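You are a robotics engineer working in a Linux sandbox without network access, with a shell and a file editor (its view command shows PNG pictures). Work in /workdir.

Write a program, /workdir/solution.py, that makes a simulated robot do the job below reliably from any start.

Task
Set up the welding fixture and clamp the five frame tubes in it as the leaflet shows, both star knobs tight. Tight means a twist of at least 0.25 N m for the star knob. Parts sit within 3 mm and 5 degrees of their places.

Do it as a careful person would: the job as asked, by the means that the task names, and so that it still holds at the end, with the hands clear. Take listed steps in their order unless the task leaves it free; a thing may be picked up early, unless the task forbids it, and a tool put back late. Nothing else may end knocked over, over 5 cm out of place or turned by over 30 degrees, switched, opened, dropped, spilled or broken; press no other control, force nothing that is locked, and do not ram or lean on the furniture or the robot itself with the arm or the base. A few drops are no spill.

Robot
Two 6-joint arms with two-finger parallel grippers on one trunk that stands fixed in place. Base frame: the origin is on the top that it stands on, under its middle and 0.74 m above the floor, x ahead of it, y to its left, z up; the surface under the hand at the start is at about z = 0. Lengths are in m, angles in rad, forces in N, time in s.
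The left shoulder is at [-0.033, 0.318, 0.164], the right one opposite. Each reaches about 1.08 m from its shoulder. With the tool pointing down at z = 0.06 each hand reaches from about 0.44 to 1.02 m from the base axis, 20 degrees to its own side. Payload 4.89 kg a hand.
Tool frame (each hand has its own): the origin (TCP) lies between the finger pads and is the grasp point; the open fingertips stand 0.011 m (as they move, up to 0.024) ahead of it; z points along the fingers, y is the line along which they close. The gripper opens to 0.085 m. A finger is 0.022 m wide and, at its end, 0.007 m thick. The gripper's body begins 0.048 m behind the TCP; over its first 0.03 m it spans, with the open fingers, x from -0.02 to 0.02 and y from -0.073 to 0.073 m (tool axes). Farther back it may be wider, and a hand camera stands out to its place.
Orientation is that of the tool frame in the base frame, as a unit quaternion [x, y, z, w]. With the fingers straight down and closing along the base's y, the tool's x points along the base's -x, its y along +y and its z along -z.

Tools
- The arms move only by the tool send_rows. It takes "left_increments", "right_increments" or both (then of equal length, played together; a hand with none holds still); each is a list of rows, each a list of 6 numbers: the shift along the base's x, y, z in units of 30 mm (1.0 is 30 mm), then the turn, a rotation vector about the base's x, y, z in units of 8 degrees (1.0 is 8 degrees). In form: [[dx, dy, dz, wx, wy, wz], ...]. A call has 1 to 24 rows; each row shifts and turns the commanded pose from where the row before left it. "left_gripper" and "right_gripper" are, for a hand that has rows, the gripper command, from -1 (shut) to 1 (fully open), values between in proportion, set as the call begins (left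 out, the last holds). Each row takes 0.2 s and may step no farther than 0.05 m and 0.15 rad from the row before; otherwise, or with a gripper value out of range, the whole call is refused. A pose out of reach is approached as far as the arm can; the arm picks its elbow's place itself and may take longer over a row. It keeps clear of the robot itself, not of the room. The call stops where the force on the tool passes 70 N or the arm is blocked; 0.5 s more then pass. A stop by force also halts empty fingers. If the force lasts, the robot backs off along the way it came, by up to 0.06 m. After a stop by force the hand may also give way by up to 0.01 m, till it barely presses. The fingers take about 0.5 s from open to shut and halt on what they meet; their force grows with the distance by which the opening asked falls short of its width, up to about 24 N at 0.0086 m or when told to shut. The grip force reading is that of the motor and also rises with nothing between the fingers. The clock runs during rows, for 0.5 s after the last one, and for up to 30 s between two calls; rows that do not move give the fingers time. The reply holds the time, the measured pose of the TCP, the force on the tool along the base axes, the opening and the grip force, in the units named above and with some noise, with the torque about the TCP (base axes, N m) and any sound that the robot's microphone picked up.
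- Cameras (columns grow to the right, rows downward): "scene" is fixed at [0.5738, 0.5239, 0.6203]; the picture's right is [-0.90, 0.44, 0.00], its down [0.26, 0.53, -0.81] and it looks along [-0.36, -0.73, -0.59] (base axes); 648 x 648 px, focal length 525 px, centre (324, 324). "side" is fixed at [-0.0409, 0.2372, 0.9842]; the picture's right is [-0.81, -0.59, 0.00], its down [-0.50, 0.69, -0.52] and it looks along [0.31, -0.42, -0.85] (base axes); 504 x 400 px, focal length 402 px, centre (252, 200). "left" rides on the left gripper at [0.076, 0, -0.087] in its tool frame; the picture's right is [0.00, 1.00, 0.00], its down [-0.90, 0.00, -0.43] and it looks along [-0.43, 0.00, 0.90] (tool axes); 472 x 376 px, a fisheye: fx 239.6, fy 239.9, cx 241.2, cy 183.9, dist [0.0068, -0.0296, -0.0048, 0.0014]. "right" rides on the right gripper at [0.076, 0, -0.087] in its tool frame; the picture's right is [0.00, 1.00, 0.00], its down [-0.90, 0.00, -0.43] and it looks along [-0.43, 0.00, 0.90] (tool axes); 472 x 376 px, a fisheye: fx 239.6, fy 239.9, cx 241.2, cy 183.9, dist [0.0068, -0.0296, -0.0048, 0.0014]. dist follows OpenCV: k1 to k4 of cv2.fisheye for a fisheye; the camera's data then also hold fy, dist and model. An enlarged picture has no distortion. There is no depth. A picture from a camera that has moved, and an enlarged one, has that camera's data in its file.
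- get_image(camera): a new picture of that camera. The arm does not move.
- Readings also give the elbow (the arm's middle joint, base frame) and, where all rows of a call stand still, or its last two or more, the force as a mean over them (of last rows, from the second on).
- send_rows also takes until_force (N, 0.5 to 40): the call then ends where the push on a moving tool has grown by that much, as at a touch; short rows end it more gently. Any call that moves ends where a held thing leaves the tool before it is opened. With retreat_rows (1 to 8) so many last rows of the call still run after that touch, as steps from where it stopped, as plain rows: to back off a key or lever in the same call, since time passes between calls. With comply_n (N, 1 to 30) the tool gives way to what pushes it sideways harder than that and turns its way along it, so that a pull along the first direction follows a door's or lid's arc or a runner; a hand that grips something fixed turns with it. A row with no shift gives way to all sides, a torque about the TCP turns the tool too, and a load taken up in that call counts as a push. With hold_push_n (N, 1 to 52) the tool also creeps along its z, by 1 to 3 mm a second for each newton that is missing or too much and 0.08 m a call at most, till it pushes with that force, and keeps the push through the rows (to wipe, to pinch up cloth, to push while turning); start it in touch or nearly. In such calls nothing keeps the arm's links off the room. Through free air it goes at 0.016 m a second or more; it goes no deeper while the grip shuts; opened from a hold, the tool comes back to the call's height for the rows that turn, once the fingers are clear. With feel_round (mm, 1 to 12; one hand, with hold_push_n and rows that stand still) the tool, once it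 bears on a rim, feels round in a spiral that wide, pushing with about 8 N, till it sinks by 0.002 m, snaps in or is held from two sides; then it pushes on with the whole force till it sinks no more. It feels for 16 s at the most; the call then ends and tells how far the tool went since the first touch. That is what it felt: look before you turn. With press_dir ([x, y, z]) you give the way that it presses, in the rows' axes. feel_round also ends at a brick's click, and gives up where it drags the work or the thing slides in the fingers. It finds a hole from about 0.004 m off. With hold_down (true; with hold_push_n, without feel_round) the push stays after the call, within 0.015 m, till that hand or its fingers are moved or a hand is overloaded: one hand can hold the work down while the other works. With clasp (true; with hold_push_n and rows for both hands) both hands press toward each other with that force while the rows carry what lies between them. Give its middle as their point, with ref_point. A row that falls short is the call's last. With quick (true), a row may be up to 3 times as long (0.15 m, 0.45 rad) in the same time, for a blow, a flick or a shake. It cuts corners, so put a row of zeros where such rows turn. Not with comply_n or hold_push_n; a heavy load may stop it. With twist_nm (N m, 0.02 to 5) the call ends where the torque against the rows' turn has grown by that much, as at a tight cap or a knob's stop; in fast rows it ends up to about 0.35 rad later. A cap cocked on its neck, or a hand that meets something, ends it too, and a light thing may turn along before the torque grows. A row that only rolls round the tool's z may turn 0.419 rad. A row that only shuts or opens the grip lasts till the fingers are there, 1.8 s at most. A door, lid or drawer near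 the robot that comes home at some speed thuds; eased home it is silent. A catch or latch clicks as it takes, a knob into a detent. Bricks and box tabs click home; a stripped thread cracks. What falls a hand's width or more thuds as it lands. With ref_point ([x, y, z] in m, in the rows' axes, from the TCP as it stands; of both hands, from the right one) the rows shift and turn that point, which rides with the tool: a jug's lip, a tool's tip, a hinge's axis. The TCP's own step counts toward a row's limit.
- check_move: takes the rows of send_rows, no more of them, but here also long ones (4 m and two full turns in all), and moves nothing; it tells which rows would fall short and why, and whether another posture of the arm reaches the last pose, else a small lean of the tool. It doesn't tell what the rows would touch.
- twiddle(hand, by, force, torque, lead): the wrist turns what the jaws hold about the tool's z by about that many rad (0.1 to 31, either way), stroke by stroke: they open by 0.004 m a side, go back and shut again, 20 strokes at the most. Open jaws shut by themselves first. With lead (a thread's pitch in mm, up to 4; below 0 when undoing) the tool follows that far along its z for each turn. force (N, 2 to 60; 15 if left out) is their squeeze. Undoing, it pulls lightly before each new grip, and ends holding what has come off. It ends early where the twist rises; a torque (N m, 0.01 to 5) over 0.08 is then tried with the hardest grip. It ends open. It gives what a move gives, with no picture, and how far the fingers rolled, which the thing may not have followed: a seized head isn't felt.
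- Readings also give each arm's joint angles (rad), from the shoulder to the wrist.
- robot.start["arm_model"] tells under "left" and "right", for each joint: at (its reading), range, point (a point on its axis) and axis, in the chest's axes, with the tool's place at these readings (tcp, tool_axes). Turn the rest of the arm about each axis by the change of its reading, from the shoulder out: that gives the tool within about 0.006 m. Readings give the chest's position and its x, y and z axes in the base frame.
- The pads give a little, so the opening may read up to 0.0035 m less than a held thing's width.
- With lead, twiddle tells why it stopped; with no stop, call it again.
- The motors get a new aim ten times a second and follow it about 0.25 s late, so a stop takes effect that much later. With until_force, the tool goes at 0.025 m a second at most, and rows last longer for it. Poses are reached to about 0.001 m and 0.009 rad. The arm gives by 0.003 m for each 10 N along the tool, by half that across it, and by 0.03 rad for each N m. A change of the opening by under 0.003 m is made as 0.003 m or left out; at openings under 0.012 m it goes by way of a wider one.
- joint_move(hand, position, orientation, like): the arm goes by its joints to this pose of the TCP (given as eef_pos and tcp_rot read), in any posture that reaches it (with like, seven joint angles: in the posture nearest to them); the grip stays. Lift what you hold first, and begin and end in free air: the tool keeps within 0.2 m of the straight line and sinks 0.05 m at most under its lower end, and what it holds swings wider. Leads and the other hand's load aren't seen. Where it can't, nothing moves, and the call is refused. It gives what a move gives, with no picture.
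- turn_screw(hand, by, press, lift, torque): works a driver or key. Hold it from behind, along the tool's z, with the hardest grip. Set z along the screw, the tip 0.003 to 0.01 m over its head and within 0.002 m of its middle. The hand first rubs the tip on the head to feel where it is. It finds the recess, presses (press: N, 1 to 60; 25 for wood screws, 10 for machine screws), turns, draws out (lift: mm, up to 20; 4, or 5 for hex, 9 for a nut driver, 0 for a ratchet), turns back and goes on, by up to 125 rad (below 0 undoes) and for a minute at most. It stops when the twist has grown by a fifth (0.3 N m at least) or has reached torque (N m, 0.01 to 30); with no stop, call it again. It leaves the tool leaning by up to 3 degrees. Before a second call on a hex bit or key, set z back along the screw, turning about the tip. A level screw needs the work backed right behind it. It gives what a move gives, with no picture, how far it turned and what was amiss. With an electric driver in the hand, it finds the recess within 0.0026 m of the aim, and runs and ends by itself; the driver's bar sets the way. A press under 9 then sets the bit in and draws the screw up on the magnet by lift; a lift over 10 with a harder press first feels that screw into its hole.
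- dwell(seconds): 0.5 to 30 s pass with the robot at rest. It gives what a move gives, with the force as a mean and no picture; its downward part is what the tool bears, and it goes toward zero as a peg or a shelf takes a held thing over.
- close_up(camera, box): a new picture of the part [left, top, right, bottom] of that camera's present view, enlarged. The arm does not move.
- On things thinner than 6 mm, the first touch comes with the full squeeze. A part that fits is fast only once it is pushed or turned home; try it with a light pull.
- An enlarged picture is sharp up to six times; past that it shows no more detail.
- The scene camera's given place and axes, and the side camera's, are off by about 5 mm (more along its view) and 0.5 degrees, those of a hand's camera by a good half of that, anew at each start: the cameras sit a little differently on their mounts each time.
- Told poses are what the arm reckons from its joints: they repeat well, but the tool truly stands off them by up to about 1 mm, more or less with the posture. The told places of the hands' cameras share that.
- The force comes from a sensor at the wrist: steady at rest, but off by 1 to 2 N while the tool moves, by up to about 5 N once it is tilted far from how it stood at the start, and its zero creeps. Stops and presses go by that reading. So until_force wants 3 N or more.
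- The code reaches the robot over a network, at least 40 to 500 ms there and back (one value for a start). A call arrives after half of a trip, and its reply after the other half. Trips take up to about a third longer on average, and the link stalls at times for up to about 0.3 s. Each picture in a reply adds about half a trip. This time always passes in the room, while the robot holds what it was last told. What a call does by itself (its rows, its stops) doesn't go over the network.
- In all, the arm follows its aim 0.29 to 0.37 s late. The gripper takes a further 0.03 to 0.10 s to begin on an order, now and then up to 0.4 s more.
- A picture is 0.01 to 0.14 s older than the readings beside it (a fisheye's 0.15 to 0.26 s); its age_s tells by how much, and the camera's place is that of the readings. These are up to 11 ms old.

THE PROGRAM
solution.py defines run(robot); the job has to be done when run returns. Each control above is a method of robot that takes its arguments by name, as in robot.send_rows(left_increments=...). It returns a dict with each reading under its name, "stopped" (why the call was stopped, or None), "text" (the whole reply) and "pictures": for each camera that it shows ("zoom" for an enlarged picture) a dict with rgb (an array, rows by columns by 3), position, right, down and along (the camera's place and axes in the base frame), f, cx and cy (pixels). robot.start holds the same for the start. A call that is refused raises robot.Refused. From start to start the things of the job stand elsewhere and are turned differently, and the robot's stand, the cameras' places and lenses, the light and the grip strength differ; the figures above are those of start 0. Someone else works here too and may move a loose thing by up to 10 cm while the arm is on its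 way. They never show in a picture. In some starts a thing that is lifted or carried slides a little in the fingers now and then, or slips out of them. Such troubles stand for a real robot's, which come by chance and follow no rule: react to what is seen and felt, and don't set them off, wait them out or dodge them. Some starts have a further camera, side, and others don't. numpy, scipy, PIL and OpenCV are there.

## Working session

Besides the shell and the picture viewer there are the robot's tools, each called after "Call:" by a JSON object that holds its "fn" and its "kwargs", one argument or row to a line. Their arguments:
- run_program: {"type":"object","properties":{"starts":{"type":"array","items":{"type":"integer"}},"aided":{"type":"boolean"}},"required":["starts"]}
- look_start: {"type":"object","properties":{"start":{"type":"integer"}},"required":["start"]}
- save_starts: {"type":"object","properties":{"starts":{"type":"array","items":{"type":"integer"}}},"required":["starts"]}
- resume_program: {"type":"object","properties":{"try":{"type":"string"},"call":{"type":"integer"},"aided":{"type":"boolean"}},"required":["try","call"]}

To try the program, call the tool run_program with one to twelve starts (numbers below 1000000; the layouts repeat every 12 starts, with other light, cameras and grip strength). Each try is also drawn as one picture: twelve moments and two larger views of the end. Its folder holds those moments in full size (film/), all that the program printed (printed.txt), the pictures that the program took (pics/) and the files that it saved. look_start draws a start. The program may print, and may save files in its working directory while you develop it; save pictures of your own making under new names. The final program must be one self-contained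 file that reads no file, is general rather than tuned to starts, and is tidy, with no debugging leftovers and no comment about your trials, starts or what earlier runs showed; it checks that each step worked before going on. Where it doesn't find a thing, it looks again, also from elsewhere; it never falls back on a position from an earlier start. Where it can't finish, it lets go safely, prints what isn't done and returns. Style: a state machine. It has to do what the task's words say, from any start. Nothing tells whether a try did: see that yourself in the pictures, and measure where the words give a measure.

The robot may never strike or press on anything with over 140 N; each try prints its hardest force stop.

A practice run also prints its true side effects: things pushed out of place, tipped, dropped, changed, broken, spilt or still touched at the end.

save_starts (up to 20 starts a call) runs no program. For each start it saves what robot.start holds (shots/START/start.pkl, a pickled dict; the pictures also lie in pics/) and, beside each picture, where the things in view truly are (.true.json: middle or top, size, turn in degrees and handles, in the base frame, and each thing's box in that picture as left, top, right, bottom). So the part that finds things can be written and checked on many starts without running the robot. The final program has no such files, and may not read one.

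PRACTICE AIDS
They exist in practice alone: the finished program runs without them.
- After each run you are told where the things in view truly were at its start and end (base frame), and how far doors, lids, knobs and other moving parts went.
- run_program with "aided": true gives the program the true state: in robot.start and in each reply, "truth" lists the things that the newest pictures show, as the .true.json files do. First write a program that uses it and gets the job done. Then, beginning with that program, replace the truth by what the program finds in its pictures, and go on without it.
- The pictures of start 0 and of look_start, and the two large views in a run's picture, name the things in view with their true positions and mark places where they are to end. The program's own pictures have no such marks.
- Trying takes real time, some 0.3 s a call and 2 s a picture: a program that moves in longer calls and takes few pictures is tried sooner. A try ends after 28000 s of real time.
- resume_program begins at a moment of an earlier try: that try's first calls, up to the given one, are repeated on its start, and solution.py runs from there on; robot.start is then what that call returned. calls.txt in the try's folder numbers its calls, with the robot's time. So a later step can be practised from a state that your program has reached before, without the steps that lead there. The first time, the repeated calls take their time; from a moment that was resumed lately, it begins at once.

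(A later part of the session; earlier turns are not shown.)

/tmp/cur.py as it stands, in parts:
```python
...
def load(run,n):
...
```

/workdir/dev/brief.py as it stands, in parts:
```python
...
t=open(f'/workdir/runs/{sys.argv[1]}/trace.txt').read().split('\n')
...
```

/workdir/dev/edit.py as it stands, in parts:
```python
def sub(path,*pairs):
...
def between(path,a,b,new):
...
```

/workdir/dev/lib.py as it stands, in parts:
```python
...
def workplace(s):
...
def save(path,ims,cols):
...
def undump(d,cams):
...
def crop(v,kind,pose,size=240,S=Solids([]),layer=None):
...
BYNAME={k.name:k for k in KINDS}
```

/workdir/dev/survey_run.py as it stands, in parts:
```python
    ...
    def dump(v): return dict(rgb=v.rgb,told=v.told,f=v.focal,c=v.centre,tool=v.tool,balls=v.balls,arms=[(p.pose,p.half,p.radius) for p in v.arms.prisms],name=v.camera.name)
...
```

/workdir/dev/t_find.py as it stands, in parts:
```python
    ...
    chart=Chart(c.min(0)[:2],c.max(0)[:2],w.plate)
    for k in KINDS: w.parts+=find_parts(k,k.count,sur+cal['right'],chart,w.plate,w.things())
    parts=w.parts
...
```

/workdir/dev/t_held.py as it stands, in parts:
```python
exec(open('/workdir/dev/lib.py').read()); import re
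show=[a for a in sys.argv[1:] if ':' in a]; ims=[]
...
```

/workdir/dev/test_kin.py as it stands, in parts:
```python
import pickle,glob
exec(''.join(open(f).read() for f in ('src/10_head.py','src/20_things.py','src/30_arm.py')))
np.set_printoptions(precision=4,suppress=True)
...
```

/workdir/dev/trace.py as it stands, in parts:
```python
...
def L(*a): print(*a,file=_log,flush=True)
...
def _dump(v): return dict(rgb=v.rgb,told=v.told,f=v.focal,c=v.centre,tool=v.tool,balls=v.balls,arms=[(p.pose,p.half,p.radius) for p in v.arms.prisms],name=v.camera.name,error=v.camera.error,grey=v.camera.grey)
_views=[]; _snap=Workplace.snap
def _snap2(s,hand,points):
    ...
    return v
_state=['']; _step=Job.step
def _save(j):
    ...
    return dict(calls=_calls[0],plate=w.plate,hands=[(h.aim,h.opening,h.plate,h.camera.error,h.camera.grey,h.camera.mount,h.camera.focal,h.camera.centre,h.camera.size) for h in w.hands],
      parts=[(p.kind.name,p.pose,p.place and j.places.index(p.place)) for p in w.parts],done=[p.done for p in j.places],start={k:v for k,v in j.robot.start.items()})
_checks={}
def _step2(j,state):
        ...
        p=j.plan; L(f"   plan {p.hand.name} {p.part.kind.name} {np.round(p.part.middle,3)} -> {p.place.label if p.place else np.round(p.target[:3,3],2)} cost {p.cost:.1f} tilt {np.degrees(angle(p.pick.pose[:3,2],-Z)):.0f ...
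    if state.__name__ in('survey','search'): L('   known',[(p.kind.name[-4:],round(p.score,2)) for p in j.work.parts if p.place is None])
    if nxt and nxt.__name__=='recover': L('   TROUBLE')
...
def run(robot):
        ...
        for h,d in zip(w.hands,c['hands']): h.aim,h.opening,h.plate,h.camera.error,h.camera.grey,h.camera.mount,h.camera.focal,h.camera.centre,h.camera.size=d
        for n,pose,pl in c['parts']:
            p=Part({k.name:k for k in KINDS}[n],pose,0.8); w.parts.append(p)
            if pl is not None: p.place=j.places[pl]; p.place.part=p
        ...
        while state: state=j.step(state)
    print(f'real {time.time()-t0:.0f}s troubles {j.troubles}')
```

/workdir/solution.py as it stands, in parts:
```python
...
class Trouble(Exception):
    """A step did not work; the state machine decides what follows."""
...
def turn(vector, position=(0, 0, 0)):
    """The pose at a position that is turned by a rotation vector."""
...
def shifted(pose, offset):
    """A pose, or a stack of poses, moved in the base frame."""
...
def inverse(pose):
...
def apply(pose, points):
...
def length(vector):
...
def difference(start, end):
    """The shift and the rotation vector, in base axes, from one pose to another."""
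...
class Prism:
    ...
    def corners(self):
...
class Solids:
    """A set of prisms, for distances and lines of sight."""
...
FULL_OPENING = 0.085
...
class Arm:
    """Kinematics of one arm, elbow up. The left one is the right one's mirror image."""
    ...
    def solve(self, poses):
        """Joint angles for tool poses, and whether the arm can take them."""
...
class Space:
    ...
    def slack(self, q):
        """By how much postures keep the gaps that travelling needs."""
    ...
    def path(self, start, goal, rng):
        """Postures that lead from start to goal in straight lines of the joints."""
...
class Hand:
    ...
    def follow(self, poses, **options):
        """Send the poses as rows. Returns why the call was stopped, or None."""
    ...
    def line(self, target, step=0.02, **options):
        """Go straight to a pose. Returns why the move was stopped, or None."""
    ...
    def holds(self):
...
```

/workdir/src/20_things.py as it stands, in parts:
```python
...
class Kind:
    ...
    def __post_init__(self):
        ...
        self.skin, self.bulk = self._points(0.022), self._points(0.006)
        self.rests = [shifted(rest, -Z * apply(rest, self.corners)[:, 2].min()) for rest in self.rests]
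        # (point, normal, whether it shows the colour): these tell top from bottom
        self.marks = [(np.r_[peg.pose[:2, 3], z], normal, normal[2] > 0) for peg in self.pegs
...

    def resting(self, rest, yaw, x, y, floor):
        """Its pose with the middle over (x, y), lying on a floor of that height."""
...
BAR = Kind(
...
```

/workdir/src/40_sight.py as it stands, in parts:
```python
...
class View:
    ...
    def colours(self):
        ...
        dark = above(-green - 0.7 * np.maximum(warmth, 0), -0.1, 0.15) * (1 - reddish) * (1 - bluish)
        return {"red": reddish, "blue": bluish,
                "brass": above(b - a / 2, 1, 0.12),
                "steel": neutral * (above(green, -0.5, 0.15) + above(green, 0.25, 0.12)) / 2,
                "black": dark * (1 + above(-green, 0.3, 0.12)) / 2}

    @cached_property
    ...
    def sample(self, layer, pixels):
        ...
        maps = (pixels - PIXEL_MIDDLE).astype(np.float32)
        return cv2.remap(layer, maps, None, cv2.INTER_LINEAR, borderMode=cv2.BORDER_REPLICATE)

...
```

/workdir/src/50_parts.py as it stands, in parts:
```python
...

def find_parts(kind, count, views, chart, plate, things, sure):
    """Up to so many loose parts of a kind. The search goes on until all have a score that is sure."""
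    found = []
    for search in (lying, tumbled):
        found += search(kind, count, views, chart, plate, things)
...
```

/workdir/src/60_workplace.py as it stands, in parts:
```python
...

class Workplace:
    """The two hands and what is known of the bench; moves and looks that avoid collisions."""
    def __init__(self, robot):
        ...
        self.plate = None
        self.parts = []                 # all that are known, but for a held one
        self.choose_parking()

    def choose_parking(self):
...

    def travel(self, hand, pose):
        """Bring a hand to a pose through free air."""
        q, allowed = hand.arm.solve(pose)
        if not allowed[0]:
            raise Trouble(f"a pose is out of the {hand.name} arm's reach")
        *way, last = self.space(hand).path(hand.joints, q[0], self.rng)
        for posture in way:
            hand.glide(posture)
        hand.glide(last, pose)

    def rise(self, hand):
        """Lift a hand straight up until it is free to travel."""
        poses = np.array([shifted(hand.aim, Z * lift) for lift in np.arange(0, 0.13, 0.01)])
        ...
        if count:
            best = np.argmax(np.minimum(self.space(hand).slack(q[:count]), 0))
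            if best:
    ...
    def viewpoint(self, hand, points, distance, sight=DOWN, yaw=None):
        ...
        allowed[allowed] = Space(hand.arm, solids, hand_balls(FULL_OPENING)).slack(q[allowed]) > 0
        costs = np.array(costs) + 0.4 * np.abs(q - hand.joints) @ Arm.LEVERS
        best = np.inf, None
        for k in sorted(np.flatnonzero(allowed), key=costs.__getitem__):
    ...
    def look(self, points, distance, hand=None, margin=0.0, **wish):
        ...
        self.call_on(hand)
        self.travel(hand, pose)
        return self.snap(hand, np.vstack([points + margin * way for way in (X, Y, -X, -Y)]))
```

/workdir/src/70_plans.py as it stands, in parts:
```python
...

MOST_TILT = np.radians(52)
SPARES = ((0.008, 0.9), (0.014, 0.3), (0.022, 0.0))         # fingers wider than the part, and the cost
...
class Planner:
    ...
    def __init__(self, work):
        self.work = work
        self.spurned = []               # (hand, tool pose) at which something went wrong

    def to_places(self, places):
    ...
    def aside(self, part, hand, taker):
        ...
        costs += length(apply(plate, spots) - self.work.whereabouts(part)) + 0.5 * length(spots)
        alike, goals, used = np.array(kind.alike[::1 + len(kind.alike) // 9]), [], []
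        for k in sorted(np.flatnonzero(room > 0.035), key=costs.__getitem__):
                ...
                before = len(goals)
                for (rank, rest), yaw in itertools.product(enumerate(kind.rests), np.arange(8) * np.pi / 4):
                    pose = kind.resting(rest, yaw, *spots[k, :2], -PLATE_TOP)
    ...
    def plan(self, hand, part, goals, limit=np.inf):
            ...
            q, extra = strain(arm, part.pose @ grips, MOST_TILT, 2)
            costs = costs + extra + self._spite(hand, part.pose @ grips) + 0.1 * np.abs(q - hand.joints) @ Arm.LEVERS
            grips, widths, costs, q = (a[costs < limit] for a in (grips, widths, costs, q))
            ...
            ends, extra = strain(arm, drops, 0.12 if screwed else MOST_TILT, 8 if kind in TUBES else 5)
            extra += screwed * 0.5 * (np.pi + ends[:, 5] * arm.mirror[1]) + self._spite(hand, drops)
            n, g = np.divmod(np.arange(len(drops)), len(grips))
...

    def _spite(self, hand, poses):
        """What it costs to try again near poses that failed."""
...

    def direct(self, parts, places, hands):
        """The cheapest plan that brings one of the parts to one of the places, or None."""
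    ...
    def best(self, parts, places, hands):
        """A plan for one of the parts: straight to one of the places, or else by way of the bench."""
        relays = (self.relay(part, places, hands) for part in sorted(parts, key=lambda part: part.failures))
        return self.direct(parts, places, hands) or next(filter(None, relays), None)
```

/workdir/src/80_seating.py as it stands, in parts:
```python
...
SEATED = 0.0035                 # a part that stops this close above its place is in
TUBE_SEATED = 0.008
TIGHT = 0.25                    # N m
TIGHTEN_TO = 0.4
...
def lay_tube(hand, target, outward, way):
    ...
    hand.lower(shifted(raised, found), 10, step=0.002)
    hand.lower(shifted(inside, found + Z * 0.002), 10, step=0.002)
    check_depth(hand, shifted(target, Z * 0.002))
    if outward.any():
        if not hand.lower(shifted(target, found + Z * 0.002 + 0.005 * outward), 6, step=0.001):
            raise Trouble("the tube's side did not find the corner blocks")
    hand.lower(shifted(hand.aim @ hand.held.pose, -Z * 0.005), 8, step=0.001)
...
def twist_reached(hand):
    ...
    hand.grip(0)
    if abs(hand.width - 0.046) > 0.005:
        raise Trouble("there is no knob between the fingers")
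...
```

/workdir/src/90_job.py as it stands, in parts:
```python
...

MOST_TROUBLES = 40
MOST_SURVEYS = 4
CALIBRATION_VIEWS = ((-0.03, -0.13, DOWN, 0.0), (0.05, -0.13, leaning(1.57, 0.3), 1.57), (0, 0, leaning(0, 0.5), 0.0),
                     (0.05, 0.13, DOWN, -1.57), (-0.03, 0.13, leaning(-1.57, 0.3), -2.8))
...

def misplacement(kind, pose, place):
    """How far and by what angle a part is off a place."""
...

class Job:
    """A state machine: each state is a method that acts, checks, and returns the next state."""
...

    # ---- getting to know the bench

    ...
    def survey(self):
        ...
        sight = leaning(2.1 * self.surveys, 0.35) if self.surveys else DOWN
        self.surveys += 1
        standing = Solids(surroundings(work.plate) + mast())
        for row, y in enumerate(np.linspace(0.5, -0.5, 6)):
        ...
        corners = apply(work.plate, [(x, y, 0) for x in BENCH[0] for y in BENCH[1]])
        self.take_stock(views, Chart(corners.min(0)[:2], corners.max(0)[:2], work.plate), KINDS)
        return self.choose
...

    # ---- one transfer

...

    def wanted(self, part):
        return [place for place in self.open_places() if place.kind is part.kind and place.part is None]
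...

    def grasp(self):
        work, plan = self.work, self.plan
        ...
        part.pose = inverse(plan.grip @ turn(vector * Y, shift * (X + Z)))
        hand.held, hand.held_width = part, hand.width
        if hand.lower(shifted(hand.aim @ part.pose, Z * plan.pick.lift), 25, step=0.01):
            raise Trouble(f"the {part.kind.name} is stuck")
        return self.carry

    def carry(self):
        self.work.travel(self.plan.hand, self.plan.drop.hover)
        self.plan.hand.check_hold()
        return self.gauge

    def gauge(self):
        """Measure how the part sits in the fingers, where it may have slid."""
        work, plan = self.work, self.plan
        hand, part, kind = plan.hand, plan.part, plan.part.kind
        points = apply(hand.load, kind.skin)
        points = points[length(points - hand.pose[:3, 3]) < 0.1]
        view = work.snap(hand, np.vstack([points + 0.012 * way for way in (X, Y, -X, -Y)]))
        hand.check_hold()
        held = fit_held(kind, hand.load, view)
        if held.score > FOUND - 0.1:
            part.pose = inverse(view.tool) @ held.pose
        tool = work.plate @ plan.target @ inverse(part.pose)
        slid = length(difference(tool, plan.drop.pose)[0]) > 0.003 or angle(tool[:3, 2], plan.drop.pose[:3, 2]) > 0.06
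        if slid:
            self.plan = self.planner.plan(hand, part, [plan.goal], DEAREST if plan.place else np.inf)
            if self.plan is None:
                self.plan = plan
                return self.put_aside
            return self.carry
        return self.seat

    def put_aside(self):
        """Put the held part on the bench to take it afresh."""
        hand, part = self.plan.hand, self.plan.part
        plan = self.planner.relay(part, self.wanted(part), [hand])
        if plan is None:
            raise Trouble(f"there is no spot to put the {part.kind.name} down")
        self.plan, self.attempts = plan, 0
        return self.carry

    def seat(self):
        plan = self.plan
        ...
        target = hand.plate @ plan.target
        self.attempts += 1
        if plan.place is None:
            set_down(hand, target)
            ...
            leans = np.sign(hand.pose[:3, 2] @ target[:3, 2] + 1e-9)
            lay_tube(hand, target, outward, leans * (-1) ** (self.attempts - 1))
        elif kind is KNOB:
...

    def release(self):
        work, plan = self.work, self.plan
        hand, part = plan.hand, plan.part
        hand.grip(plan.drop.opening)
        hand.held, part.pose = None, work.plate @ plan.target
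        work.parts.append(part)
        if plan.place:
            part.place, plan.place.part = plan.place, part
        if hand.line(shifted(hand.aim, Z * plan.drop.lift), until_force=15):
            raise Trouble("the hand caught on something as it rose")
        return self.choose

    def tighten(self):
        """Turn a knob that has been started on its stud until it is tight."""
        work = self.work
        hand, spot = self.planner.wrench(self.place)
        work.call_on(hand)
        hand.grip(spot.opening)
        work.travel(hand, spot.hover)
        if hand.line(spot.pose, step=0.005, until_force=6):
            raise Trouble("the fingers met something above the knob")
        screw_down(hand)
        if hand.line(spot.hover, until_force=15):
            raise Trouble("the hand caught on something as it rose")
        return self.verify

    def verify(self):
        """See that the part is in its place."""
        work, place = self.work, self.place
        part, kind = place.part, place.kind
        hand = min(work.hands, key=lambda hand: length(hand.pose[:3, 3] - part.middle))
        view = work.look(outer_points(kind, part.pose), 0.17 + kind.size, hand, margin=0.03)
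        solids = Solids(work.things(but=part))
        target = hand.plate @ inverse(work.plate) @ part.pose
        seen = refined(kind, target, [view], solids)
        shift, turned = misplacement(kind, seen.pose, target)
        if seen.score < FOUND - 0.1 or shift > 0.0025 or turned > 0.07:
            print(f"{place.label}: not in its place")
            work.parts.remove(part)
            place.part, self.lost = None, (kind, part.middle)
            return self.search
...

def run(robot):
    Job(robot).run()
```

```bash
cd /workdir && cat > /tmp/e1.py <<'EOF'
import sys; sys.path.insert(0,'/workdir/dev')
from edit import *
sub('20_things.py',
"""        self.rests = [shifted(rest, -Z * apply(rest, self.corners)[:, 2].min()) for rest in self.rests]
""","""        self.rests = [self.grounded(rest) for rest in self.rests]
""",
"""    def resting(self, rest""","""    def grounded(self, pose):
        \"\"\"The pose moved up or down until its lowest corner is at zero.\"\"\"
        return shifted(pose, -Z * apply(pose, self.corners)[:, 2].min())

    def resting(self, rest""")
sub('40_sight.py',
"""        return {"red": reddish, "blue": bluish,
                "brass": above(b - a / 2, 1, 0.12),
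                "steel": neutral * (above(green, -0.5, 0.15) + above(green, 0.25, 0.12)) / 2,
                "black": dark * (1 + above(-green, 0.3, 0.12)) / 2}
""","""        layers = {"red": reddish, "blue": bluish,
                  "brass": above(b - a / 2, 1, 0.12),
                  "steel": neutral * (above(green, -0.5, 0.15) + above(green, 0.25, 0.12)) / 2,
                  "black": dark * (1 + above(-green, 0.3, 0.12)) / 2}
        return {colour: layer.astype(np.float16) for colour, layer in layers.items()}
""",
"""        return cv2.remap(layer, maps, None,""","""        return cv2.remap(np.asarray(layer, np.float32), maps, None,""")
sub('50_parts.py',
'''def find_parts(kind, count, views, chart, plate, things, sure):
    """Up to so many loose parts of a kind. The search goes on until all have a score that is sure."""
    found = []
''','''def find_parts(kind, count, views, chart, plate, things, guesses, sure):
    """Up to so many parts of a kind. The search goes on until all have a score that is sure."""
    found = [refined(kind, pose, showing(views, kind, pose), Solids(things)) for pose in guesses]
''')
sub('60_workplace.py',
"""        self.parts = []                 # all that are known, but for a held one
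""","""        self.parts = []                 # all that are known, but for a held one
        self.spurned = []               # (hand, tool pose) at which something went wrong
""",
'''    def travel(self, hand, pose):
        """Bring a hand to a pose through free air."""
        q, allowed = hand.arm.solve(pose)
        if not allowed[0]:
            raise Trouble(f"a pose is out of the {hand.name} arm's reach")
        *way, last = self.space(hand).path(hand.joints, q[0], self.rng)
        for posture in way:
            hand.glide(posture)
        hand.glide(last, pose)
''','''    def spite(self, hand, poses):
        """What it costs to try again near poses that failed."""
        cost = np.zeros(len(poses))
        for who, pose in self.spurned:
            if who is hand:
                near = length(poses[:, :3, 3] - pose[:3, 3]) < 0.13
                cost += near * (0.3 + 2 * (length((poses - pose)[:, :3, :3].reshape(-1, 9)) < 0.3))
        return cost

    def travel(self, hand, pose):
        """Bring a hand to a pose through free air."""
        q, allowed = hand.arm.solve(pose)
        try:
            if not allowed[0]:
                raise Trouble(f"a pose is out of the {hand.name} arm's reach")
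            *way, last = self.space(hand).path(hand.joints, q[0], self.rng)
            for posture in way:
                hand.glide(posture)
            hand.glide(last, pose)
        except Trouble:
            if not hand.held or hand.holds():
                self.spurned.append((hand, pose))
            raise
''',
'''        """Lift a hand straight up until it is free to travel."""''','''        """Lift a hand straight up until it is well clear of everything."""''',
"""np.minimum(self.space(hand).slack(q[:count]), 0))""","""np.minimum(self.space(hand).slack(q[:count]), 0.04) - 0.001 * np.arange(count))""",
"""        costs = np.array(costs) + 0.4 * np.abs(q - hand.joints) @ Arm.LEVERS
""","""        costs = np.array(costs) + 0.4 * np.abs(q - hand.joints) @ Arm.LEVERS + self.spite(hand, np.array(poses))
""")
sub('70_plans.py',
"MOST_TILT = np.radians(52)","MOST_TILT = np.radians(62)",
"""        self.spurned = []               # (hand, tool pose) at which something went wrong
""","",
"self._spite(hand, part.pose @ grips)","self.work.spite(hand, part.pose @ grips)",
"self._spite(hand, drops)","self.work.spite(hand, drops)",
"""        alike, goals, used =""","""        rests = kind.rests + ([kind.grounded(inverse(plate) @ hand.load)] if part is hand.held else [])
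        alike, goals, used =""",
"itertools.product(enumerate(kind.rests), np.arange(8)","itertools.product(enumerate(rests), np.arange(8)",
"for part in sorted(parts, key=lambda part: part.failures))","for part in parts)")
between('70_plans.py','    def _spite(','    def direct(','')
sub('80_seating.py',
"TUBE_SEATED = 0.008\n","TUBE_SEATED = 0.016              # a tube may have slid down in the fingers by this much\n",
"""    hand.lower(shifted(inside, found + Z * 0.002), 10, step=0.002)
    check_depth(hand, shifted(target, Z * 0.002))
    if outward.any():
        if not hand.lower(shifted(target, found + Z * 0.002 + 0.005 * outward), 6, step=0.001):
""","""    if hand.lower(shifted(inside, found + Z * 0.002), 10, step=0.002):
        check_depth(hand, target)
        found = found + Z * height_over(hand, target)
        hand.lower(shifted(inside, found + Z * 0.002), 20)
    if outward.any():
        if not hand.lower(shifted(target, found + Z * 0.002 + 0.005 * outward), 6, step=0.001):
""",
"abs(hand.width - 0.046) > 0.005","abs(hand.width - 0.045) > 0.007")

between('90_job.py','MOST_TROUBLES = 40','CALIBRATION_VIEWS','''MOST_STEPS = 900
MOST_TROUBLES = 40
MOST_SURVEYS = 6
''')
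between('90_job.py','class Job:','    # ---- getting to know the bench','''def fits(kind, pose, place):
    shift, turned = misplacement(kind, pose, place)
    return shift < 0.0025 and turned < 0.07


class Job:
    """A state machine: each state is a method that acts, checks, and returns the next state."""

    def __init__(self, robot):
        self.robot, self.work = robot, Workplace(robot)
        self.planner = Planner(self.work)
        self.places = leaflet_places()
        self.plan = None                # the transfer under way
        self.place = None               # the place that has just been filled
        self.views = []                 # the latest close views
        self.fresh = []                 # the parts that were found in them
        self.seen = None                # the part's pose as the hand last saw it
        self.down = None                # which way was down in the tool's frame as the part was lifted
        self.gauged = False
        self.lost = None                # (kind, spot) of a part that is not where it was
        self.attempts = 0               # failed ones in this transfer
        self.setbacks = 0               # troubles since the last success or survey
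        self.steps = self.troubles = self.surveys = 0

    def run(self):
        state = self.find_fixture
        while state:
            state = self.step(state)

    def step(self, state):
        endings = (self.let_go, self.finish, self.report)
        self.steps += 1
        if state not in endings and (self.steps > MOST_STEPS or self.troubles > MOST_TROUBLES):
            return self.let_go
        try:
            return state()
        except (Trouble, self.robot.Refused) as trouble:
            print(f"{state.__name__}: {trouble}")
            self.troubles += 1
            self.setbacks += 1
            return endings[endings.index(state) + 1] if state in endings else self.recover

''')
between('90_job.py','        self.surveys += 1\n','        standing =','''        self.surveys, self.setbacks, self.lost, self.views, self.fresh = self.surveys + 1, 0, None, [], []
''')
between('90_job.py','        self.take_stock(views, Chart(corners','    # ---- one transfer','''        self.take_stock(views, Chart(corners.min(0)[:2], corners.max(0)[:2], work.plate), FOUND)
        return self.choose

    def search(self):
        """Look from all sides at the spot where a part went missing."""
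        work, (kind, spot) = self.work, self.lost
        points = patch(spot[0], spot[1], 0, 0.07)
        points[:, 2] = ground(work.plate, points) + 0.03
        sights = [DOWN] + [leaning(azimuth, 0.5) for azimuth in np.arange(3) * 2.1 + 0.9 * self.troubles]
        views = [work.look(points, 0.28 + kind.size / 2, margin=0.08 + kind.size / 2, sight=sight) for sight in sights]
        self.views, self.lost, reach = [view for view in views if view], None, 0.2 + kind.size
        self.fresh = self.take_stock(self.views, Chart(spot[:2] - reach, spot[:2] + reach, work.plate), 0.7)
        found = sum(part.kind is kind for part in work.parts) == kind.count
        return self.choose if found or self.surveys >= MOST_SURVEYS else self.survey

    def take_stock(self, views, chart, sure):
        """Forget loose parts that are gone from their spots. Returns the missing ones that are found."""
        work, found = self.work, []
        for part in [part for part in work.parts if part.place is None]:
            near, solids = showing(views, part.kind, part.pose), Solids(work.things(but=part))
            in_sight = any(view.sees(outer_points(part.kind, part.pose), solids).all() for view in near)
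            if in_sight and refined(part.kind, part.pose, near, solids).score < 0.5 * part.score:
                work.parts.remove(part)
        for kind in KINDS:
            missing = kind.count - sum(part.kind is kind for part in work.parts)
            if missing:
                guesses = [work.plate @ place.pose @ way for place in self.wanted(kind) for way in ways_on(kind)]
                parts = find_parts(kind, missing, views, chart, work.plate, work.things(), guesses, sure)
                work.parts += parts
                found += [part for part in parts if not self.adopt(part)]
        return found

    def adopt(self, part):
        """Leave a part where it is found if that is its place."""
        for place in self.wanted(part.kind):
            pose = self.work.plate @ place.pose
            if any(fits(part.kind, part.pose, shifted(pose, Z * lift)) for lift in KNOB_LIFTS * (part.kind is KNOB)):
                part.place, place.part, place.done = place, part, part.kind is not KNOB
                return True
        return False

    def forget(self, part):
        """Have a part searched for."""
        self.work.parts.remove(part)
        if part.place:
            part.place.part = None
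        self.lost = part.kind, part.middle

''')
between('90_job.py','    def wanted(self','    def grasp(self):','''    def wanted(self, kind):
        return [place for place in self.open_places() if place.kind is kind and place.part is None]

    def choose(self):
        """Decide what comes next. Whatever lies astray on the plate is cleared first."""
        work, places = self.work, self.open_places()
        self.plan, self.attempts = None, 0
        if not places:
            return self.finish
        if self.setbacks > 5 and self.surveys < MOST_SURVEYS:
            return self.survey
        self.place = next((place for place in places if place.part), None)
        if self.place:
            return self.tighten if self.place.kind is KNOB else self.verify
        loose = [part for part in work.parts if part.place is None]
        astray = [part for part in loose if over(PLATE, work.plate, part.middle)]
        due = [part for part in loose if part.kind is places[0].kind]
        parts = astray[:1] or [part for part in due if part in self.fresh] or due
        if not parts:
            print(f"No {places[0].kind.name} is known.")
            return self.survey if self.surveys < MOST_SURVEYS else self.finish
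        self.plan = self.planner.best(parts, self.wanted(parts[0].kind), work.hands)
        if self.plan is None:
            self.forget(parts[0])
            raise Trouble(f"no hand can get hold of the {parts[0].kind.name}")
        return self.approach if self.plan.part in self.fresh else self.inspect

    def inspect(self):
        """Look at the part closely, for it may have been moved, and plan anew with what is seen."""
        work, hand, part = self.work, self.plan.hand, self.plan.part
        kind, pick = part.kind, self.plan.pick.pose
        view = work.look(outer_points(kind, part.pose), 0.2 + kind.size, hand, margin=0.08,
                         sight=leaning(np.arctan2(pick[1, 1], pick[0, 1]), 0.3),
                         yaw=np.arctan2(-pick[1, 0], -pick[0, 0]))
        if view is None:
            raise Trouble(f"the {hand.name} hand cannot get a look at the {kind.name}")
        seen = refined(kind, part.pose, [view], Solids(work.things(but=part)))
        if seen.score < max(FOUND, 0.75 * part.score) or misplacement(kind, seen.pose, part.pose)[0] > 0.01:
            self.plan = None
            self.forget(part)
            raise Trouble(f"the {kind.name} does not lie as it did")
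        part.pose, self.views, self.fresh = seen.pose, [view], [part]
        self.plan = self.planner.plan(hand, part, [self.plan.goal], self.plan.cost + 3)
        return self.approach if self.plan else self.choose

    def approach(self):
        """Hover over the part and measure it once more from there."""
        work, plan = self.work, self.plan
        hand, part, kind = plan.hand, plan.part, plan.part.kind
        work.call_on(hand)
        hand.grip(plan.pick.opening)
        work.travel(hand, plan.pick.hover)
        points = outer_points(kind, part.pose)
        points = points[length(points - plan.pick.pose[:3, 3]) < 0.09]
        view = work.snap(hand, widened(points, 0.02))
        solids = Solids(work.things(but=part))
        play = NEARLY_LYING if kind is BLOCK else LYING
        self.seen = fit(kind, part.pose, self.views + [view], solids, play, reaches=(0.004, 0.002, 0.001))
        self.views, self.fresh = [], []
        if score(kind, self.seen, [view], solids) < 0.45 * part.score:
            raise Trouble(f"the {kind.name} does not show where it should be")
        return self.grasp

''')
between('90_job.py','        hand.held, hand.held_width = part, hand.width','    def seat(self):','''        hand.held, hand.held_width = part, hand.width
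        self.down, self.gauged = -hand.pose[2, :3], False
        if hand.lower(shifted(hand.aim @ part.pose, Z * plan.pick.lift), 25, step=0.01):
            self.open_hand(hand, plan.pick.opening, hand.load)
            raise Trouble(f"the {part.kind.name} is stuck")
        return self.carry

    def carry(self):
        self.work.travel(self.plan.hand, self.plan.drop.hover)
        self.plan.hand.check_hold()
        return self.seat if self.gauged else self.gauge

    def gauge(self):
        """See whether the part has slid in the fingers, and allow for it."""
        work, plan = self.work, self.plan
        hand, part, kind = plan.hand, plan.part, plan.part.kind
        points = apply(hand.load, kind.skin)
        view = work.snap(hand, widened(points[length(points - hand.pose[:3, 3]) < 0.1], 0.012))
        hand.check_hold()
        pose = slide(kind, hand.load, view, (self.down, -hand.pose[2, :3]))
        self.gauged = True
        if pose is None:
            return self.seat
        pitch = length(difference(hand.load, pose)[1])
        part.pose = inverse(hand.pose) @ pose
        print(f"The {kind.name} has slid in the fingers.")
        if plan.place is None or pitch < 0.1:
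            self.plan = self.planner.plan(hand, part, [plan.goal], plan.cost + 3) or plan
        return self.put_aside if self.plan is plan else self.carry

    def put_aside(self):
        """Put the held part on the bench to take it afresh."""
        hand, part = self.plan.hand, self.plan.part
        plan = self.planner.relay(part, self.wanted(part.kind), [hand])
        if plan is None:
            print(f"There is no spot to put the {part.kind.name} down.")
            return self.let_go
        self.plan, self.attempts = plan, 0
        return self.carry

''')
sub('90_job.py',"""        self.attempts += 1
        if plan.place is None:""","""        if plan.place is None:""",
"(-1) ** (self.attempts - 1)","(-1) ** self.attempts")
between('90_job.py','    def release(self):','def run(robot):','''    def release(self):
        plan = self.plan
        self.open_hand(plan.hand, plan.drop.opening, self.work.plate @ plan.target)
        if plan.place:
            plan.part.place, plan.place.part = plan.place, plan.part
        if plan.hand.line(shifted(plan.hand.aim, Z * plan.drop.lift), until_force=15):
            raise Trouble("the hand caught on something as it rose")
        return self.choose

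    def open_hand(self, hand, opening, pose):
        """Let go of the held part, which stays at that pose."""
        hand.grip(opening)
        part, hand.held = hand.held, None
        part.pose = pose
        self.work.parts.append(part)

    def verify(self):
        """See that the part is in its place."""
        work, place = self.work, self.place
        part, kind = place.part, place.kind
        view = work.look(outer_points(kind, part.pose), 0.17 + kind.size, margin=0.03)
        if view is None:
            raise Trouble(f"no hand can get a look at the {kind.name}")
        plate = next(hand.plate for hand in work.hands if hand.camera is view.camera)
        target = plate @ inverse(work.plate) @ part.pose
        seen = refined(kind, target, [view], Solids(work.things(but=part)))
        if seen.score < FOUND or not fits(kind, seen.pose, target):
            self.forget(part)
            raise Trouble(f"the {kind.name} does not show in its place")
        place.done, self.setbacks = True, 0
        return self.choose

    def tighten(self):
        """Turn a knob that has been started on its stud until it is tight."""
        work, place = self.work, self.place
        hand, spot = self.planner.wrench(place)
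        work.call_on(hand)
        hand.grip(spot.opening)
        work.travel(hand, spot.hover)
        try:
            if hand.line(spot.pose, step=0.005, until_force=6):
                raise Trouble("the fingers met something above the knob")
            screw_down(hand)
        except Trouble:
            self.forget(place.part)
            raise
        place.done, self.setbacks = True, 0
        if hand.line(spot.hover, until_force=15):
            raise Trouble("the hand caught on something as it rose")
        return self.choose

    # ---- when something goes wrong, and at the end

    def get_clear(self, hand):
        """Find out whether a hand still holds its part, and lift it."""
        hand.follow([hand.aim] * 2)
        hand.aim = hand.pose
        if hand.held and not hand.holds():
            self.lost = hand.held.kind, self.work.whereabouts(hand.held)
            hand.held = self.plan = None
        if not hand.held and hand.opening == 0:
            hand.grip(hand.width + 0.012)
        self.work.rise(hand)

    def recover(self):
        """Get clear and take the job up again."""
        work = self.work
        for hand in work.hands:
            self.get_clear(hand)
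        if work.plate is None:
            return self.find_fixture
        if any(hand.plate is None for hand in work.hands):
            return self.calibrate
        plan = self.plan
        if plan and plan.hand.held:
            self.attempts, self.gauged = self.attempts + 1, False
            if plan.place and self.attempts < 2 + (plan.part.kind in TUBES):
                return self.carry
            work.spurned.append((plan.hand, plan.drop.pose))
            return self.put_aside
        if plan and plan.part.place is None:
            work.spurned.append((plan.hand, plan.pick.pose))
            self.forget(plan.part)
        self.plan = None
        return self.search if self.lost else self.choose

    def let_go(self):
        """The job cannot be finished: set down gently what is held."""
        for hand in self.work.hands:
            self.get_clear(hand)
            if hand.held:
                plan = self.planner.relay(hand.held, [], [hand])
                if plan:
                    with suppress(Trouble):
                        self.work.travel(hand, plan.drop.hover)
                hand.line(shifted(hand.aim, -Z * hand.aim[2, 3]), step=0.004, until_force=4)
                self.open_hand(hand, hand.width + 0.012, hand.load)
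        return self.finish

    def finish(self):
        for hand in self.work.hands:
            self.work.rise(hand)
            self.work.park(hand)
        return self.report

    def report(self):
        undone = [place.label for place in self.places if not place.done]
        print("Not done: " + "; ".join(undone) if undone else "The fixture is set up and both knobs are tight.")


''')
sub('90_job.py','''def misplacement(''','''def ways_on(kind):
    """How a part may sit at its place: a bar can swivel on its stud, and a knob ride high on it."""
    if kind is KNOB:
        return [turn(Z * yaw, Z * lift) for yaw in np.radians((0, 20, 40)) for lift in KNOB_LIFTS]
    return [turn(Z * yaw) for yaw in np.radians(np.arange(-40, 41, 8))] if kind is BAR else [UPRIGHT]


def misplacement(''',
"CALIBRATION_VIEWS = ","KNOB_LIFTS = np.linspace(0, KNOB.entry, 3)\nCALIBRATION_VIEWS = ")
sub('60_workplace.py','''class Workplace:''','''def widened(points, margin):
    return np.vstack([points + margin * way for way in (X, Y, -X, -Y)])


class Workplace:''',
"""        self.travel(hand, pose)
        return self.snap(hand, np.vstack([points + margin * way for way in (X, Y, -X, -Y)]))""",
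"""        if hand.opening < FULL_OPENING:
            hand.grip(FULL_OPENING)
        self.travel(hand, pose)
        return self.snap(hand, widened(points, margin))""")
EOF
python /tmp/e1.py && ./build.sh && python -m pyflakes solution.py 2>&1 | head; grep -h "inspect v\|approach v\|verify v" runs/013_start3/trace.txt | awk '{print $1,$3,$4,$6}' | tr '\n' ';' | cut -c1-2500; grep -h known runs/013_start3/trace.txt | head -2
```

```text
2231 solution.py
python3.13: No module named pyflakes
inspect corner block 0.61;approach corner block 0.73;verify corner block 0.97;inspect corner block 0.53;inspect corner block 0.55;inspect corner block 0.09;inspect corner block 0.16;inspect corner block 0.12;inspect corner block 0.53;inspect corner block 0.26;inspect corner block 0.22;approach corner block 0.72;verify corner block 0.98;inspect corner block 0.52;inspect corner block 0.39;inspect corner block 0.14;inspect corner block 0.16;inspect corner block 0.10;inspect corner block 0.52;inspect corner block 0.29;inspect corner block 0.23;approach corner block 0.67;verify corner block 0.98;inspect corner block 0.91;approach corner block 0.81;verify corner block 0.95;inspect long tube 0.79;approach long tube 0.72;verify long tube 0.58;inspect long tube 0.86;approach long tube 0.76;inspect long tube 0.84;approach long tube 0.84;
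   known [('lock', 0.73), ('lock', 0.66), ('lock', 0.63), ('lock', 0.54), ('tube', 0.75), ('tube', 0.66), ('tube', 0.84), ('tube', 0.79), ('tube', 0.78), (' pin', 0.93), (' pin', 0.9), (' pin', 0.67), (' pin', 0.6), (' bar', 0.69), (' bar', 0.63), ('sher', 0.72), ('sher', 0.65), ('knob', 0.61), ('knob', 0.48)]
```

```bash
cd /workdir && python - <<'EOF'
s=open('dev/trace.py').read()
a=s.index("_views=[]; _snap"); b=s.index("_state=['']")
s=s[:a]+'''_nv=[0]; _snap=Workplace.snap
def _snap2(s,hand,points):
    v=_snap(s,hand,points); v.n=_nv[0]; _nv[0]+=1; os.makedirs('views',exist_ok=True)
    d=_dump(v); d.update(state=_state[0],truth=list(_truth),down=_J.down,parts=[(p.kind.name,p.pose,p.place is not None) for p in s.parts],plate=s.plate,hplate=hand.plate,held=hand.held and (hand.held.kind.name,hand.held.pose),target=_J.plan and (_J.plan.part.kind.name,_J.plan.target,_J.plan.part.pose),lost=_J.lost and (_J.lost[0].name,_J.lost[1]))
    pickle.dump(d,open(f'views/{v.n}.pkl','wb')); return v
Workplace.snap=_snap2
def _terr(kind,pose):
    c=apply(pose,(kind.corners.min(0)+kind.corners.max(0))/2)
    T=sorted([t for t in _truth if t['name']==kind.name and length(c-t['centre'])<0.04],key=lambda t:length(c-t['centre']))
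    return '' if not T else f"truth_err {np.round((c-T[0]['centre'])*1000,1)} tilt {T[0]['tilt']}"
_fh=slide
def slide(kind,pose,view,downs):
    p=_fh(kind,pose,view,downs); q=pose if p is None else p; s,r=difference(pose,q); A=view.tool[:3,:3]
    s=(apply(q,kind.middle)-apply(pose,kind.middle))@A
    L(f'   held v{view.n}',_terr(kind,pose),*(() if p is None else (f'SLID {np.round(s*1000,1)} turn {np.degrees(r@A)[1]:.0f} ->',_terr(kind,q)))); _fits.append((view.n,kind.name,q)); return p
_sc=score
def score(kind,pose,views,solids):
    v=_sc(kind,pose,views,solids)
    if _state[0] in('inspect','approach','verify','tighten','audit') and len(views)==1:
        L(f'   {_state[0]} v{views[0].n} {kind.name} score {v:.2f}/{_J.plan.part.score if _J.plan else 0:.2f} at {np.round(apply(pose,kind.middle),3)}',_terr(kind,pose)); _fits.append((views[0].n,kind.name,pose))
    return v
_ts=Job.take_stock
def _ts2(j,views,chart,sure):
    before=list(j.work.parts); t=time.process_time(); r=_ts(j,views,chart,sure)
    L(f'   stock v{views[0].n}-{views[-1].n} {time.process_time()-t:.0f}s gone',[p.kind.name for p in before if p not in j.work.parts])
    for p in j.work.parts:
        if p not in before:
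            _fits.extend((v.n,p.kind.name,p.pose) for v in views)
            if len(before): L(f'   found {p.kind.name} {p.score:.2f} {np.round(p.middle,3)} up {np.round(p.pose[2,:3],2)}',_terr(p.kind,p.pose),'ADOPTED' if p.place else '')
    return r
Job.take_stock=_ts2
_gl=Hand.glide
def _gl2(h,q,target=None):
    q0=h.joints
    try: _gl(h,q,target)
    except Trouble as e:
        L('   glide',h.name,q0,'->',q,'got',h.joints,' '.join(l for l in h.readings['text'].split('\\n') if not l.startswith(('left_','right_','chest','clock','truth')))[:600]); raise
Hand.glide=_gl2
'''+s[b:]
s=s.replace("if state.__name__ in('survey','search'): L(","if state.__name__=='survey': L(")
s=s.replace("parts=[(p.kind.name,p.pose,p.place and j.places.index(p.place)) for p in w.parts]","parts=[(p.kind.name,p.pose,p.place and j.places.index(p.place),p.score) for p in w.parts]")
s=s.replace("for n,pose,pl in c['parts']:","for n,pose,pl,*sc in c['parts']:").replace("[n],pose,0.8)","[n],pose,sc[0] if sc else 0.6)")
s=s.replace("    print(f'real {time.time()-t0:.0f}s troubles {j.troubles}')","    import resource; print(f'real {time.time()-t0:.0f}s cpu {time.process_time():.0f}s troubles {j.troubles} mem {resource.getrusage(0).ru_maxrss//1024}')")
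open('dev/trace.py','w').write(s)
EOF
python - <<'EOF'
import pickle
C=pickle.load(open('/workdir/runs/014_start15/checks.pkl','rb'))
for k,c in C.items(): print(k,sum(c['done']),sum(p[2] is not None for p in c['parts']),len(c['parts']),end=' | ')
EOF
echo; python dev/brief.py 014_start15 760 900 170 | head -50; sed -n 1,5p runs/014_start15/calls.txt | cut -c1-200;  sed -n 770,776p runs/014_start15/calls.txt | cut -c1-200
```

```text
106 0 0 19 | 128 0 1 19 | 132 1 1 19 | 157 1 2 19 | 160 2 2 19 | 181 2 3 19 | 185 3 3 19 | 210 3 4 19 | 213 4 4 19 | 239 4 5 19 | 242 5 5 19 | 332 5 5 19 | 336 5 5 19 | 361 5 6 19 | 364 6 6 19 | 388 6 7 19 | 391 7 7 19 | 406 7 7 19 | 414 7 7 19 | 439 7 8 19 | 442 8 8 19 | 468 8 9 19 | 471 9 9 19 | 492 9 10 19 | 495 10 10 19 | 516 10 11 19 | 519 11 11 19 | 548 11 11 19 | 572 11 12 19 | 575 12 12 19 | 600 12 12 19 | 662 12 13 19 | 665 13 13 19 | 688 13 14 19 | 691 14 14 19 | 712 14 15 19 | 715 15 15 19 | 740 15 16 19 | 743 16 16 19 | 769 16 17 19 | 772 17 17 19 | 803 17 17 19 | 829 17 17 19 | 893 17 17 19 | 920 17 17 19 | 
 760 {right-1.0} [0.2091 0.3813 .0249] F [1.5 -1.2 -0.6] w .0281 
 761 {uf25} [0.2091 0.3803 0.1251] F [1.4 -1.2 -0.9] w .0281 
 held v137 score 0.42 shift [0.5 0.2 -0.] turn [-0. -0. -0.] -> 
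seat 764
 765 {uf10} [0.4037 .0347 0.1359] F [1.4 -0.9 -1.] w .0281 
 766 {uf8} [0.4036 .0346 0.1303] F [1.1 -1.2 -0.7] w .0281 
 767 {uf8} [0.4039 .0349 .0997] F [0.5 -2. 3.8] w .0281 
 768 {right0.18} [0.4039 .0349 .0997] F [1.5 -1.1 -0.2] w .0499 
 769 {uf15} [0.4039 .0349 0.134] F [1.1 -0.8 -0.9] w .0499 
choose 769
 verify v138 thick washer score 0.65 at [0.4039 .0347 .079] 
choose 772
 plan left star knob [0.142 -0.278 .018] -> step 9, star knob 1 of 2 cost 1.0 tilt 3/0
 inspect v139 star knob score 0.94 at [0.1428 -0.2783 .0184] 
 plan left star knob [0.143 -0.278 .018] -> step 9, star knob 1 of 2 cost 0.6 tilt 3/0
 782 {left0.55} [.0618 -0.2857 0.2232] F [-0.6 0.3 0.5] w .0665 
 approach v140 star knob score 0.76 at [0.143 -0.2781 .0184] 
 788 {uf6} [0.145 -0.2789 .0614] F [-0.8 -0.3 0.5] w .0665 
 789 {uf5} [0.1438 -0.2777 .033] F [-0.3 -0.3 0.5] w .0665 
 790 {left-1.0} [0.1438 -0.2778 .0334] F [-0.5 -0.2 0.8] w .042 
 791 {uf25} [0.1441 -0.2784 0.1135] F [-0.3 -0.2 -0.5] w .042 
 held v141 score 0.35 shift [5.1 -0. -5.2] turn [0. -8.2 -0.] -> 
put_aside 795
 plan left star knob [.004 -0. .01] -> [-0.23 -.04 -.04] cost 1.2 tilt 0/8
 held v142 score 0.51 shift [0.2 -0. -0.] turn [0. 0. -0.] -> 
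seat 798
 799 {uf10} [0.1812 -.0777 .0959] F [-0.4 -0.2 -0.2] w .042 
 800 {uf8} [0.1811 -.0777 .0494] F [-0.2 -0.3 -0.1] w .0415 
 801 {uf3.5} [0.181 -.0778 .0344] F [-0.7 -0.4 1.2] w .0415 row13: TOUCH
 802 {left0.51} [0.181 -.0778 .0343] F [-0.7 -0.4 0.6] w .0643 
 803 {uf15} [0.1813 -.0786 .0993] F [-0.8 -0.2 -0.3] w .0643 
choose 803
 plan left star knob [0.175 -.08 .022] -> step 9, star knob 2 of 2 cost 0.4 tilt 0/0
 inspect v143 star knob score 0.71 at [0.1776 -.0786 .022] 
 plan left star knob [0.178 -.079 .022] -> step 9, star knob 2 of 2 cost 0.4 tilt 0/0
 807 {left0.55} [0.2295 -.0294 0.1451] F [-0.8 -0.5 0.] w .0643 
 approach v144 star knob score 0.89 at [0.1785 -.0794 .022] 
 812 {uf6} [0.1787 -.0793 .0647] F [-1. 0.1 0.7] w .0643 
 813 {uf5} [0.1787 -.079 .0366] F [-0.7 0.3 0.6] w .0643 
 814 {left-1.0} [0.1786 -.079 .0368] F [-0.6 0. 0.9] w .0415 
 815 {uf25} [0.1784 -.0796 0.1021] F [-0.5 -0.1 -0.5] w .0415 
 held v145 score 0.52 shift [2. -0. 2.3] turn [-0. -13.3 -0.] -> 
put_aside 818
 plan left star knob [.002 -0. .017] -> [-0.23 .05 -.04] cost 1.6 tilt 0/13
 held v146 score 0.44 shift [2.4 -0. 1.4] turn [0. 6.5 -0.] -> 
 held v147 score 0.45 shift [0.3 0. -0.] turn [-0. 0. -0.] -> 
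seat 824
 825 {uf10} [0.1816 .0137 0.1052] F [-0.6 -0.3 -0.4] w .0415 
 826 {uf8} [0.1815 .0139 .0599] F [-0.5 -0.2 -0.1] w .0415 
 827 {uf3.5} [0.1816 .0137 .0428] F [-0.8 -0.1 0.5] w .0415 row13: TOUCH
1 2.9 s send_rows
2 6.7 s send_rows
3 7.6 s send_rows
4 7.8 s close_up
5 11.1 s send_rows
770 1468.1 s send_rows
771 1469.3 s send_rows
772 1469.6 s close_up
773 1472.2 s send_rows
774 1478.1 s send_rows
775 1483.6 s send_rows
776 1489.5 s send_rows
```

```bash
cd /workdir && sed -i 's/chart,w.plate,w.things())$/chart,w.plate,w.things(),[],FOUND)/' dev/t_find.py && (python dev/t_find.py runs/011_start0 runs/011_start3 & python dev/t_find.py runs/011_start5 runs/011_start11; wait) 2>&1 | cut -c1-200
cat > dev/t_drop.py <<'EOF'
exec(open('/workdir/dev/lib.py').read())
# t_drop.py RUN kind v0 v1 [x y]
def load(run,ns):
    s=int(run.split('start')[1]); w=workplace(s); cams={h.name:h.camera for h in w.hands}; V=[]
    for n in ns:
        d=pickle.load(open(f'/workdir/runs/{run}/views/{n}.pkl','rb')); v=undump(d,cams); v.camera.error=d['error']; v.camera.grey=d['grey']; v.n=n; V.append(v)
    w.plate=d['plate']; w.parts=[Part(BYNAME[n],p,0.6,place=True if pl else None) for n,p,pl in d['parts']]
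    return w,V,d
if __name__=='__main__':
    w,V,d=load(sys.argv[1],range(int(sys.argv[3]),int(sys.argv[4])+1)); kind=[k for k in KINDS if sys.argv[2] in k.name][0]
    spot=np.array([float(a) for a in sys.argv[5:7]]) if len(sys.argv)>5 else d['lost'][1][:2]; reach=0.2+kind.size
    chart=Chart(spot-reach,spot+reach,w.plate); F=[]
    for f in (lying,tumbled):
        t=time.time(); found=sorted(f(kind,1,V,chart,w.plate,w.things()),key=lambda p:-p.score); F+=found
        print(f.__name__,len(found),f'{time.time()-t:.1f}s')
        for p in found[:3]: print(f'   {p.score:.2f}',np.round(p.middle,4),np.round(p.pose[2,:3],2),'overlap',overlaps(p,Solids(w.things())))
    print([(t['centre'],t['tilt']) for t in d.get('truth',[]) if t['name']==kind.name])
    p=max(F,key=lambda p:p.score)
    save('/workdir/v/fits.png',[crop(v,kind,p.pose,300,Solids(w.things())) for v in V],min(4,len(V)))
EOF
python - <<'EOF'
import pickle
for n in range(90,99):
    try: print(n,pickle.load(open(f'/workdir/runs/014_start13/views/{n}.pkl','rb'))['state'],end='; ')
    except Exception as e: break
EOF
```

```text
runs/011_start0 19 t 33.6
   corner block 0.93 [-2.2 -0.8 -0.1] t16.7 | 0.89 [-1.6  0.3 -0. ] t0.0 | 0.87 [-2.5 -0.3  0. ] t0.0 | 0.82 [-1.8 -0.3  0. ] t0.0
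   long tube 0.83 [ 0.  -0.5 -0.5] | 0.76 [-1.7  0.3 -0.5]
   short tube 0.81 [-0.4 -0.1 -0.5] | 0.80 [-1.1 -0.7 -0.5] | 0.73 [-1.   0.1 -0.5]
   stop pin 0.93 [-2.   0.6  0. ] | 0.90 [-1.  -0.1  0. ] | 0.88 [-1.9 -0.1  0. ] | 0.86 [-2.1 -0.5  0. ]
   clamp bar 0.73 [-0.9 -0.6  0. ] | 0.71 [-0.3 -0.8  0. ]
   thick washer 0.87 [ 0.197 -0.005  0.004] | 0.84 [-0.1 -0.2  0. ]
   star knob 0.91 [ 0.651 -0.75   0.022] | 0.69 [ 0.427 -0.785  0.022]
runs/011_start3 19 t 30.6
   corner block 0.86 [ 0.4 -0.7  0. ] t0.0 | 0.80 [ 0.  -1.5  0. ] t0.0 | 0.78 [ 0.6 -1.  -1.7] t5.6 | 0.72 [-0.5 -1.2  0. ] t0.0
   long tube 0.76 [ 0.1 -0.8 -0.5] | 0.75 [ 0.1 -0.8 -0.5]
   short tube 0.85 [-0.1 -0.6 -0.5] | 0.80 [-0.1  0.2 -0.5] | 0.79 [-0.7 -0.3 -0.5]
   stop pin 0.89 [-0.2 -1.3  0. ] | 0.84 [-0.2 -0.6  0. ] | 0.72 [ 0.1 -0.9  0. ] | 0.60 [ 0.3 -1.   0. ]
   clamp bar 0.75 [-0.5 -0.3  0. ] | 0.73 [-0.6 -0.8 -0. ]
   thick washer 0.72 [0.211 0.38  0.004] | 0.61 [ 0.5 -0.1  0. ]
   star knob 0.70 [ 0.143 -0.278  0.022] | 0.58 [ 0.345 -0.465  0.022]
runs/011_start5 19 t 32.9
   corner block 0.85 [ 0.7  0.  -0.1] t16.7 | 0.84 [ 1.   0.7 -0.1] t16.7 | 0.84 [ 1.  -0.4  0. ] t0.0 | 0.76 [0.3 0.6 0. ] t0.0
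   long tube 0.75 [ 1.6 -0.2 -0.5] | 0.71 [ 0.9  0.1 -0.5]
   short tube 0.84 [-0.8 -0.1 -0.5] | 0.74 [-0.3  0.4 -0.5] | 0.54 [ 0.9 -0.3 -0.5]
   stop pin 0.92 [ 1.5 -0.2  0. ] | 0.91 [ 1.2 -1.3  0. ] | 0.73 [0.6 0.1 0. ] | 0.70 [ 0.5  0.  -4.1]
   clamp bar 0.77 [-1.7 -0.   0. ] | 0.73 [-0.7 -0.1  0. ]
   thick washer 0.79 [-0.4  0.7  0. ] | 0.77 [ 0.165 -0.08   0.004]
   star knob 0.72 [ 0.446 -0.504  0.022] | 0.58 [ 0.359 -0.587  0.022]
runs/011_start11 19 t 34.2
   corner block 0.83 [-1.1 -0.5 -0.1] t16.7 | 0.82 [-1.5 -0.1  0. ] t0.0 | 0.81 [-1.3 -0.6  0. ] t0.0 | 0.71 [-1.1  0.1  0. ] t0.0
   long tube 0.80 [-1.6  0.2 -0.5] | 0.70 [-1.4 -0.4 -0.5]
   short tube 0.81 [-0.7  0.2 -0.5] | 0.73 [-1.3 -0.1 -0.5] | 0.66 [-0.8 -0.8 -0.5]
   stop pin 0.93 [-0.9 -0.   0. ] | 0.91 [-1.5 -0.1  0. ] | 0.84 [-0.4 -0.   0. ] | 0.73 [-0.7  0.4  0. ]
   clamp bar 0.78 [-0.6 -1.3 -0. ] | 0.63 [ 0.2 -1.  -0. ]
   thick washer 0.71 [0.159 0.119 0.004] | 0.51 [-0.5  0.   0. ]
   star knob 0.68 [ 0.302 -0.466  0.022] | 0.56 [ 0.404 -0.562  0.022]
90 gauge; 91 verify; 92 inspect; 93 approach; 94 search; 95 search; 96 search; 97 survey; 98 survey; 
```

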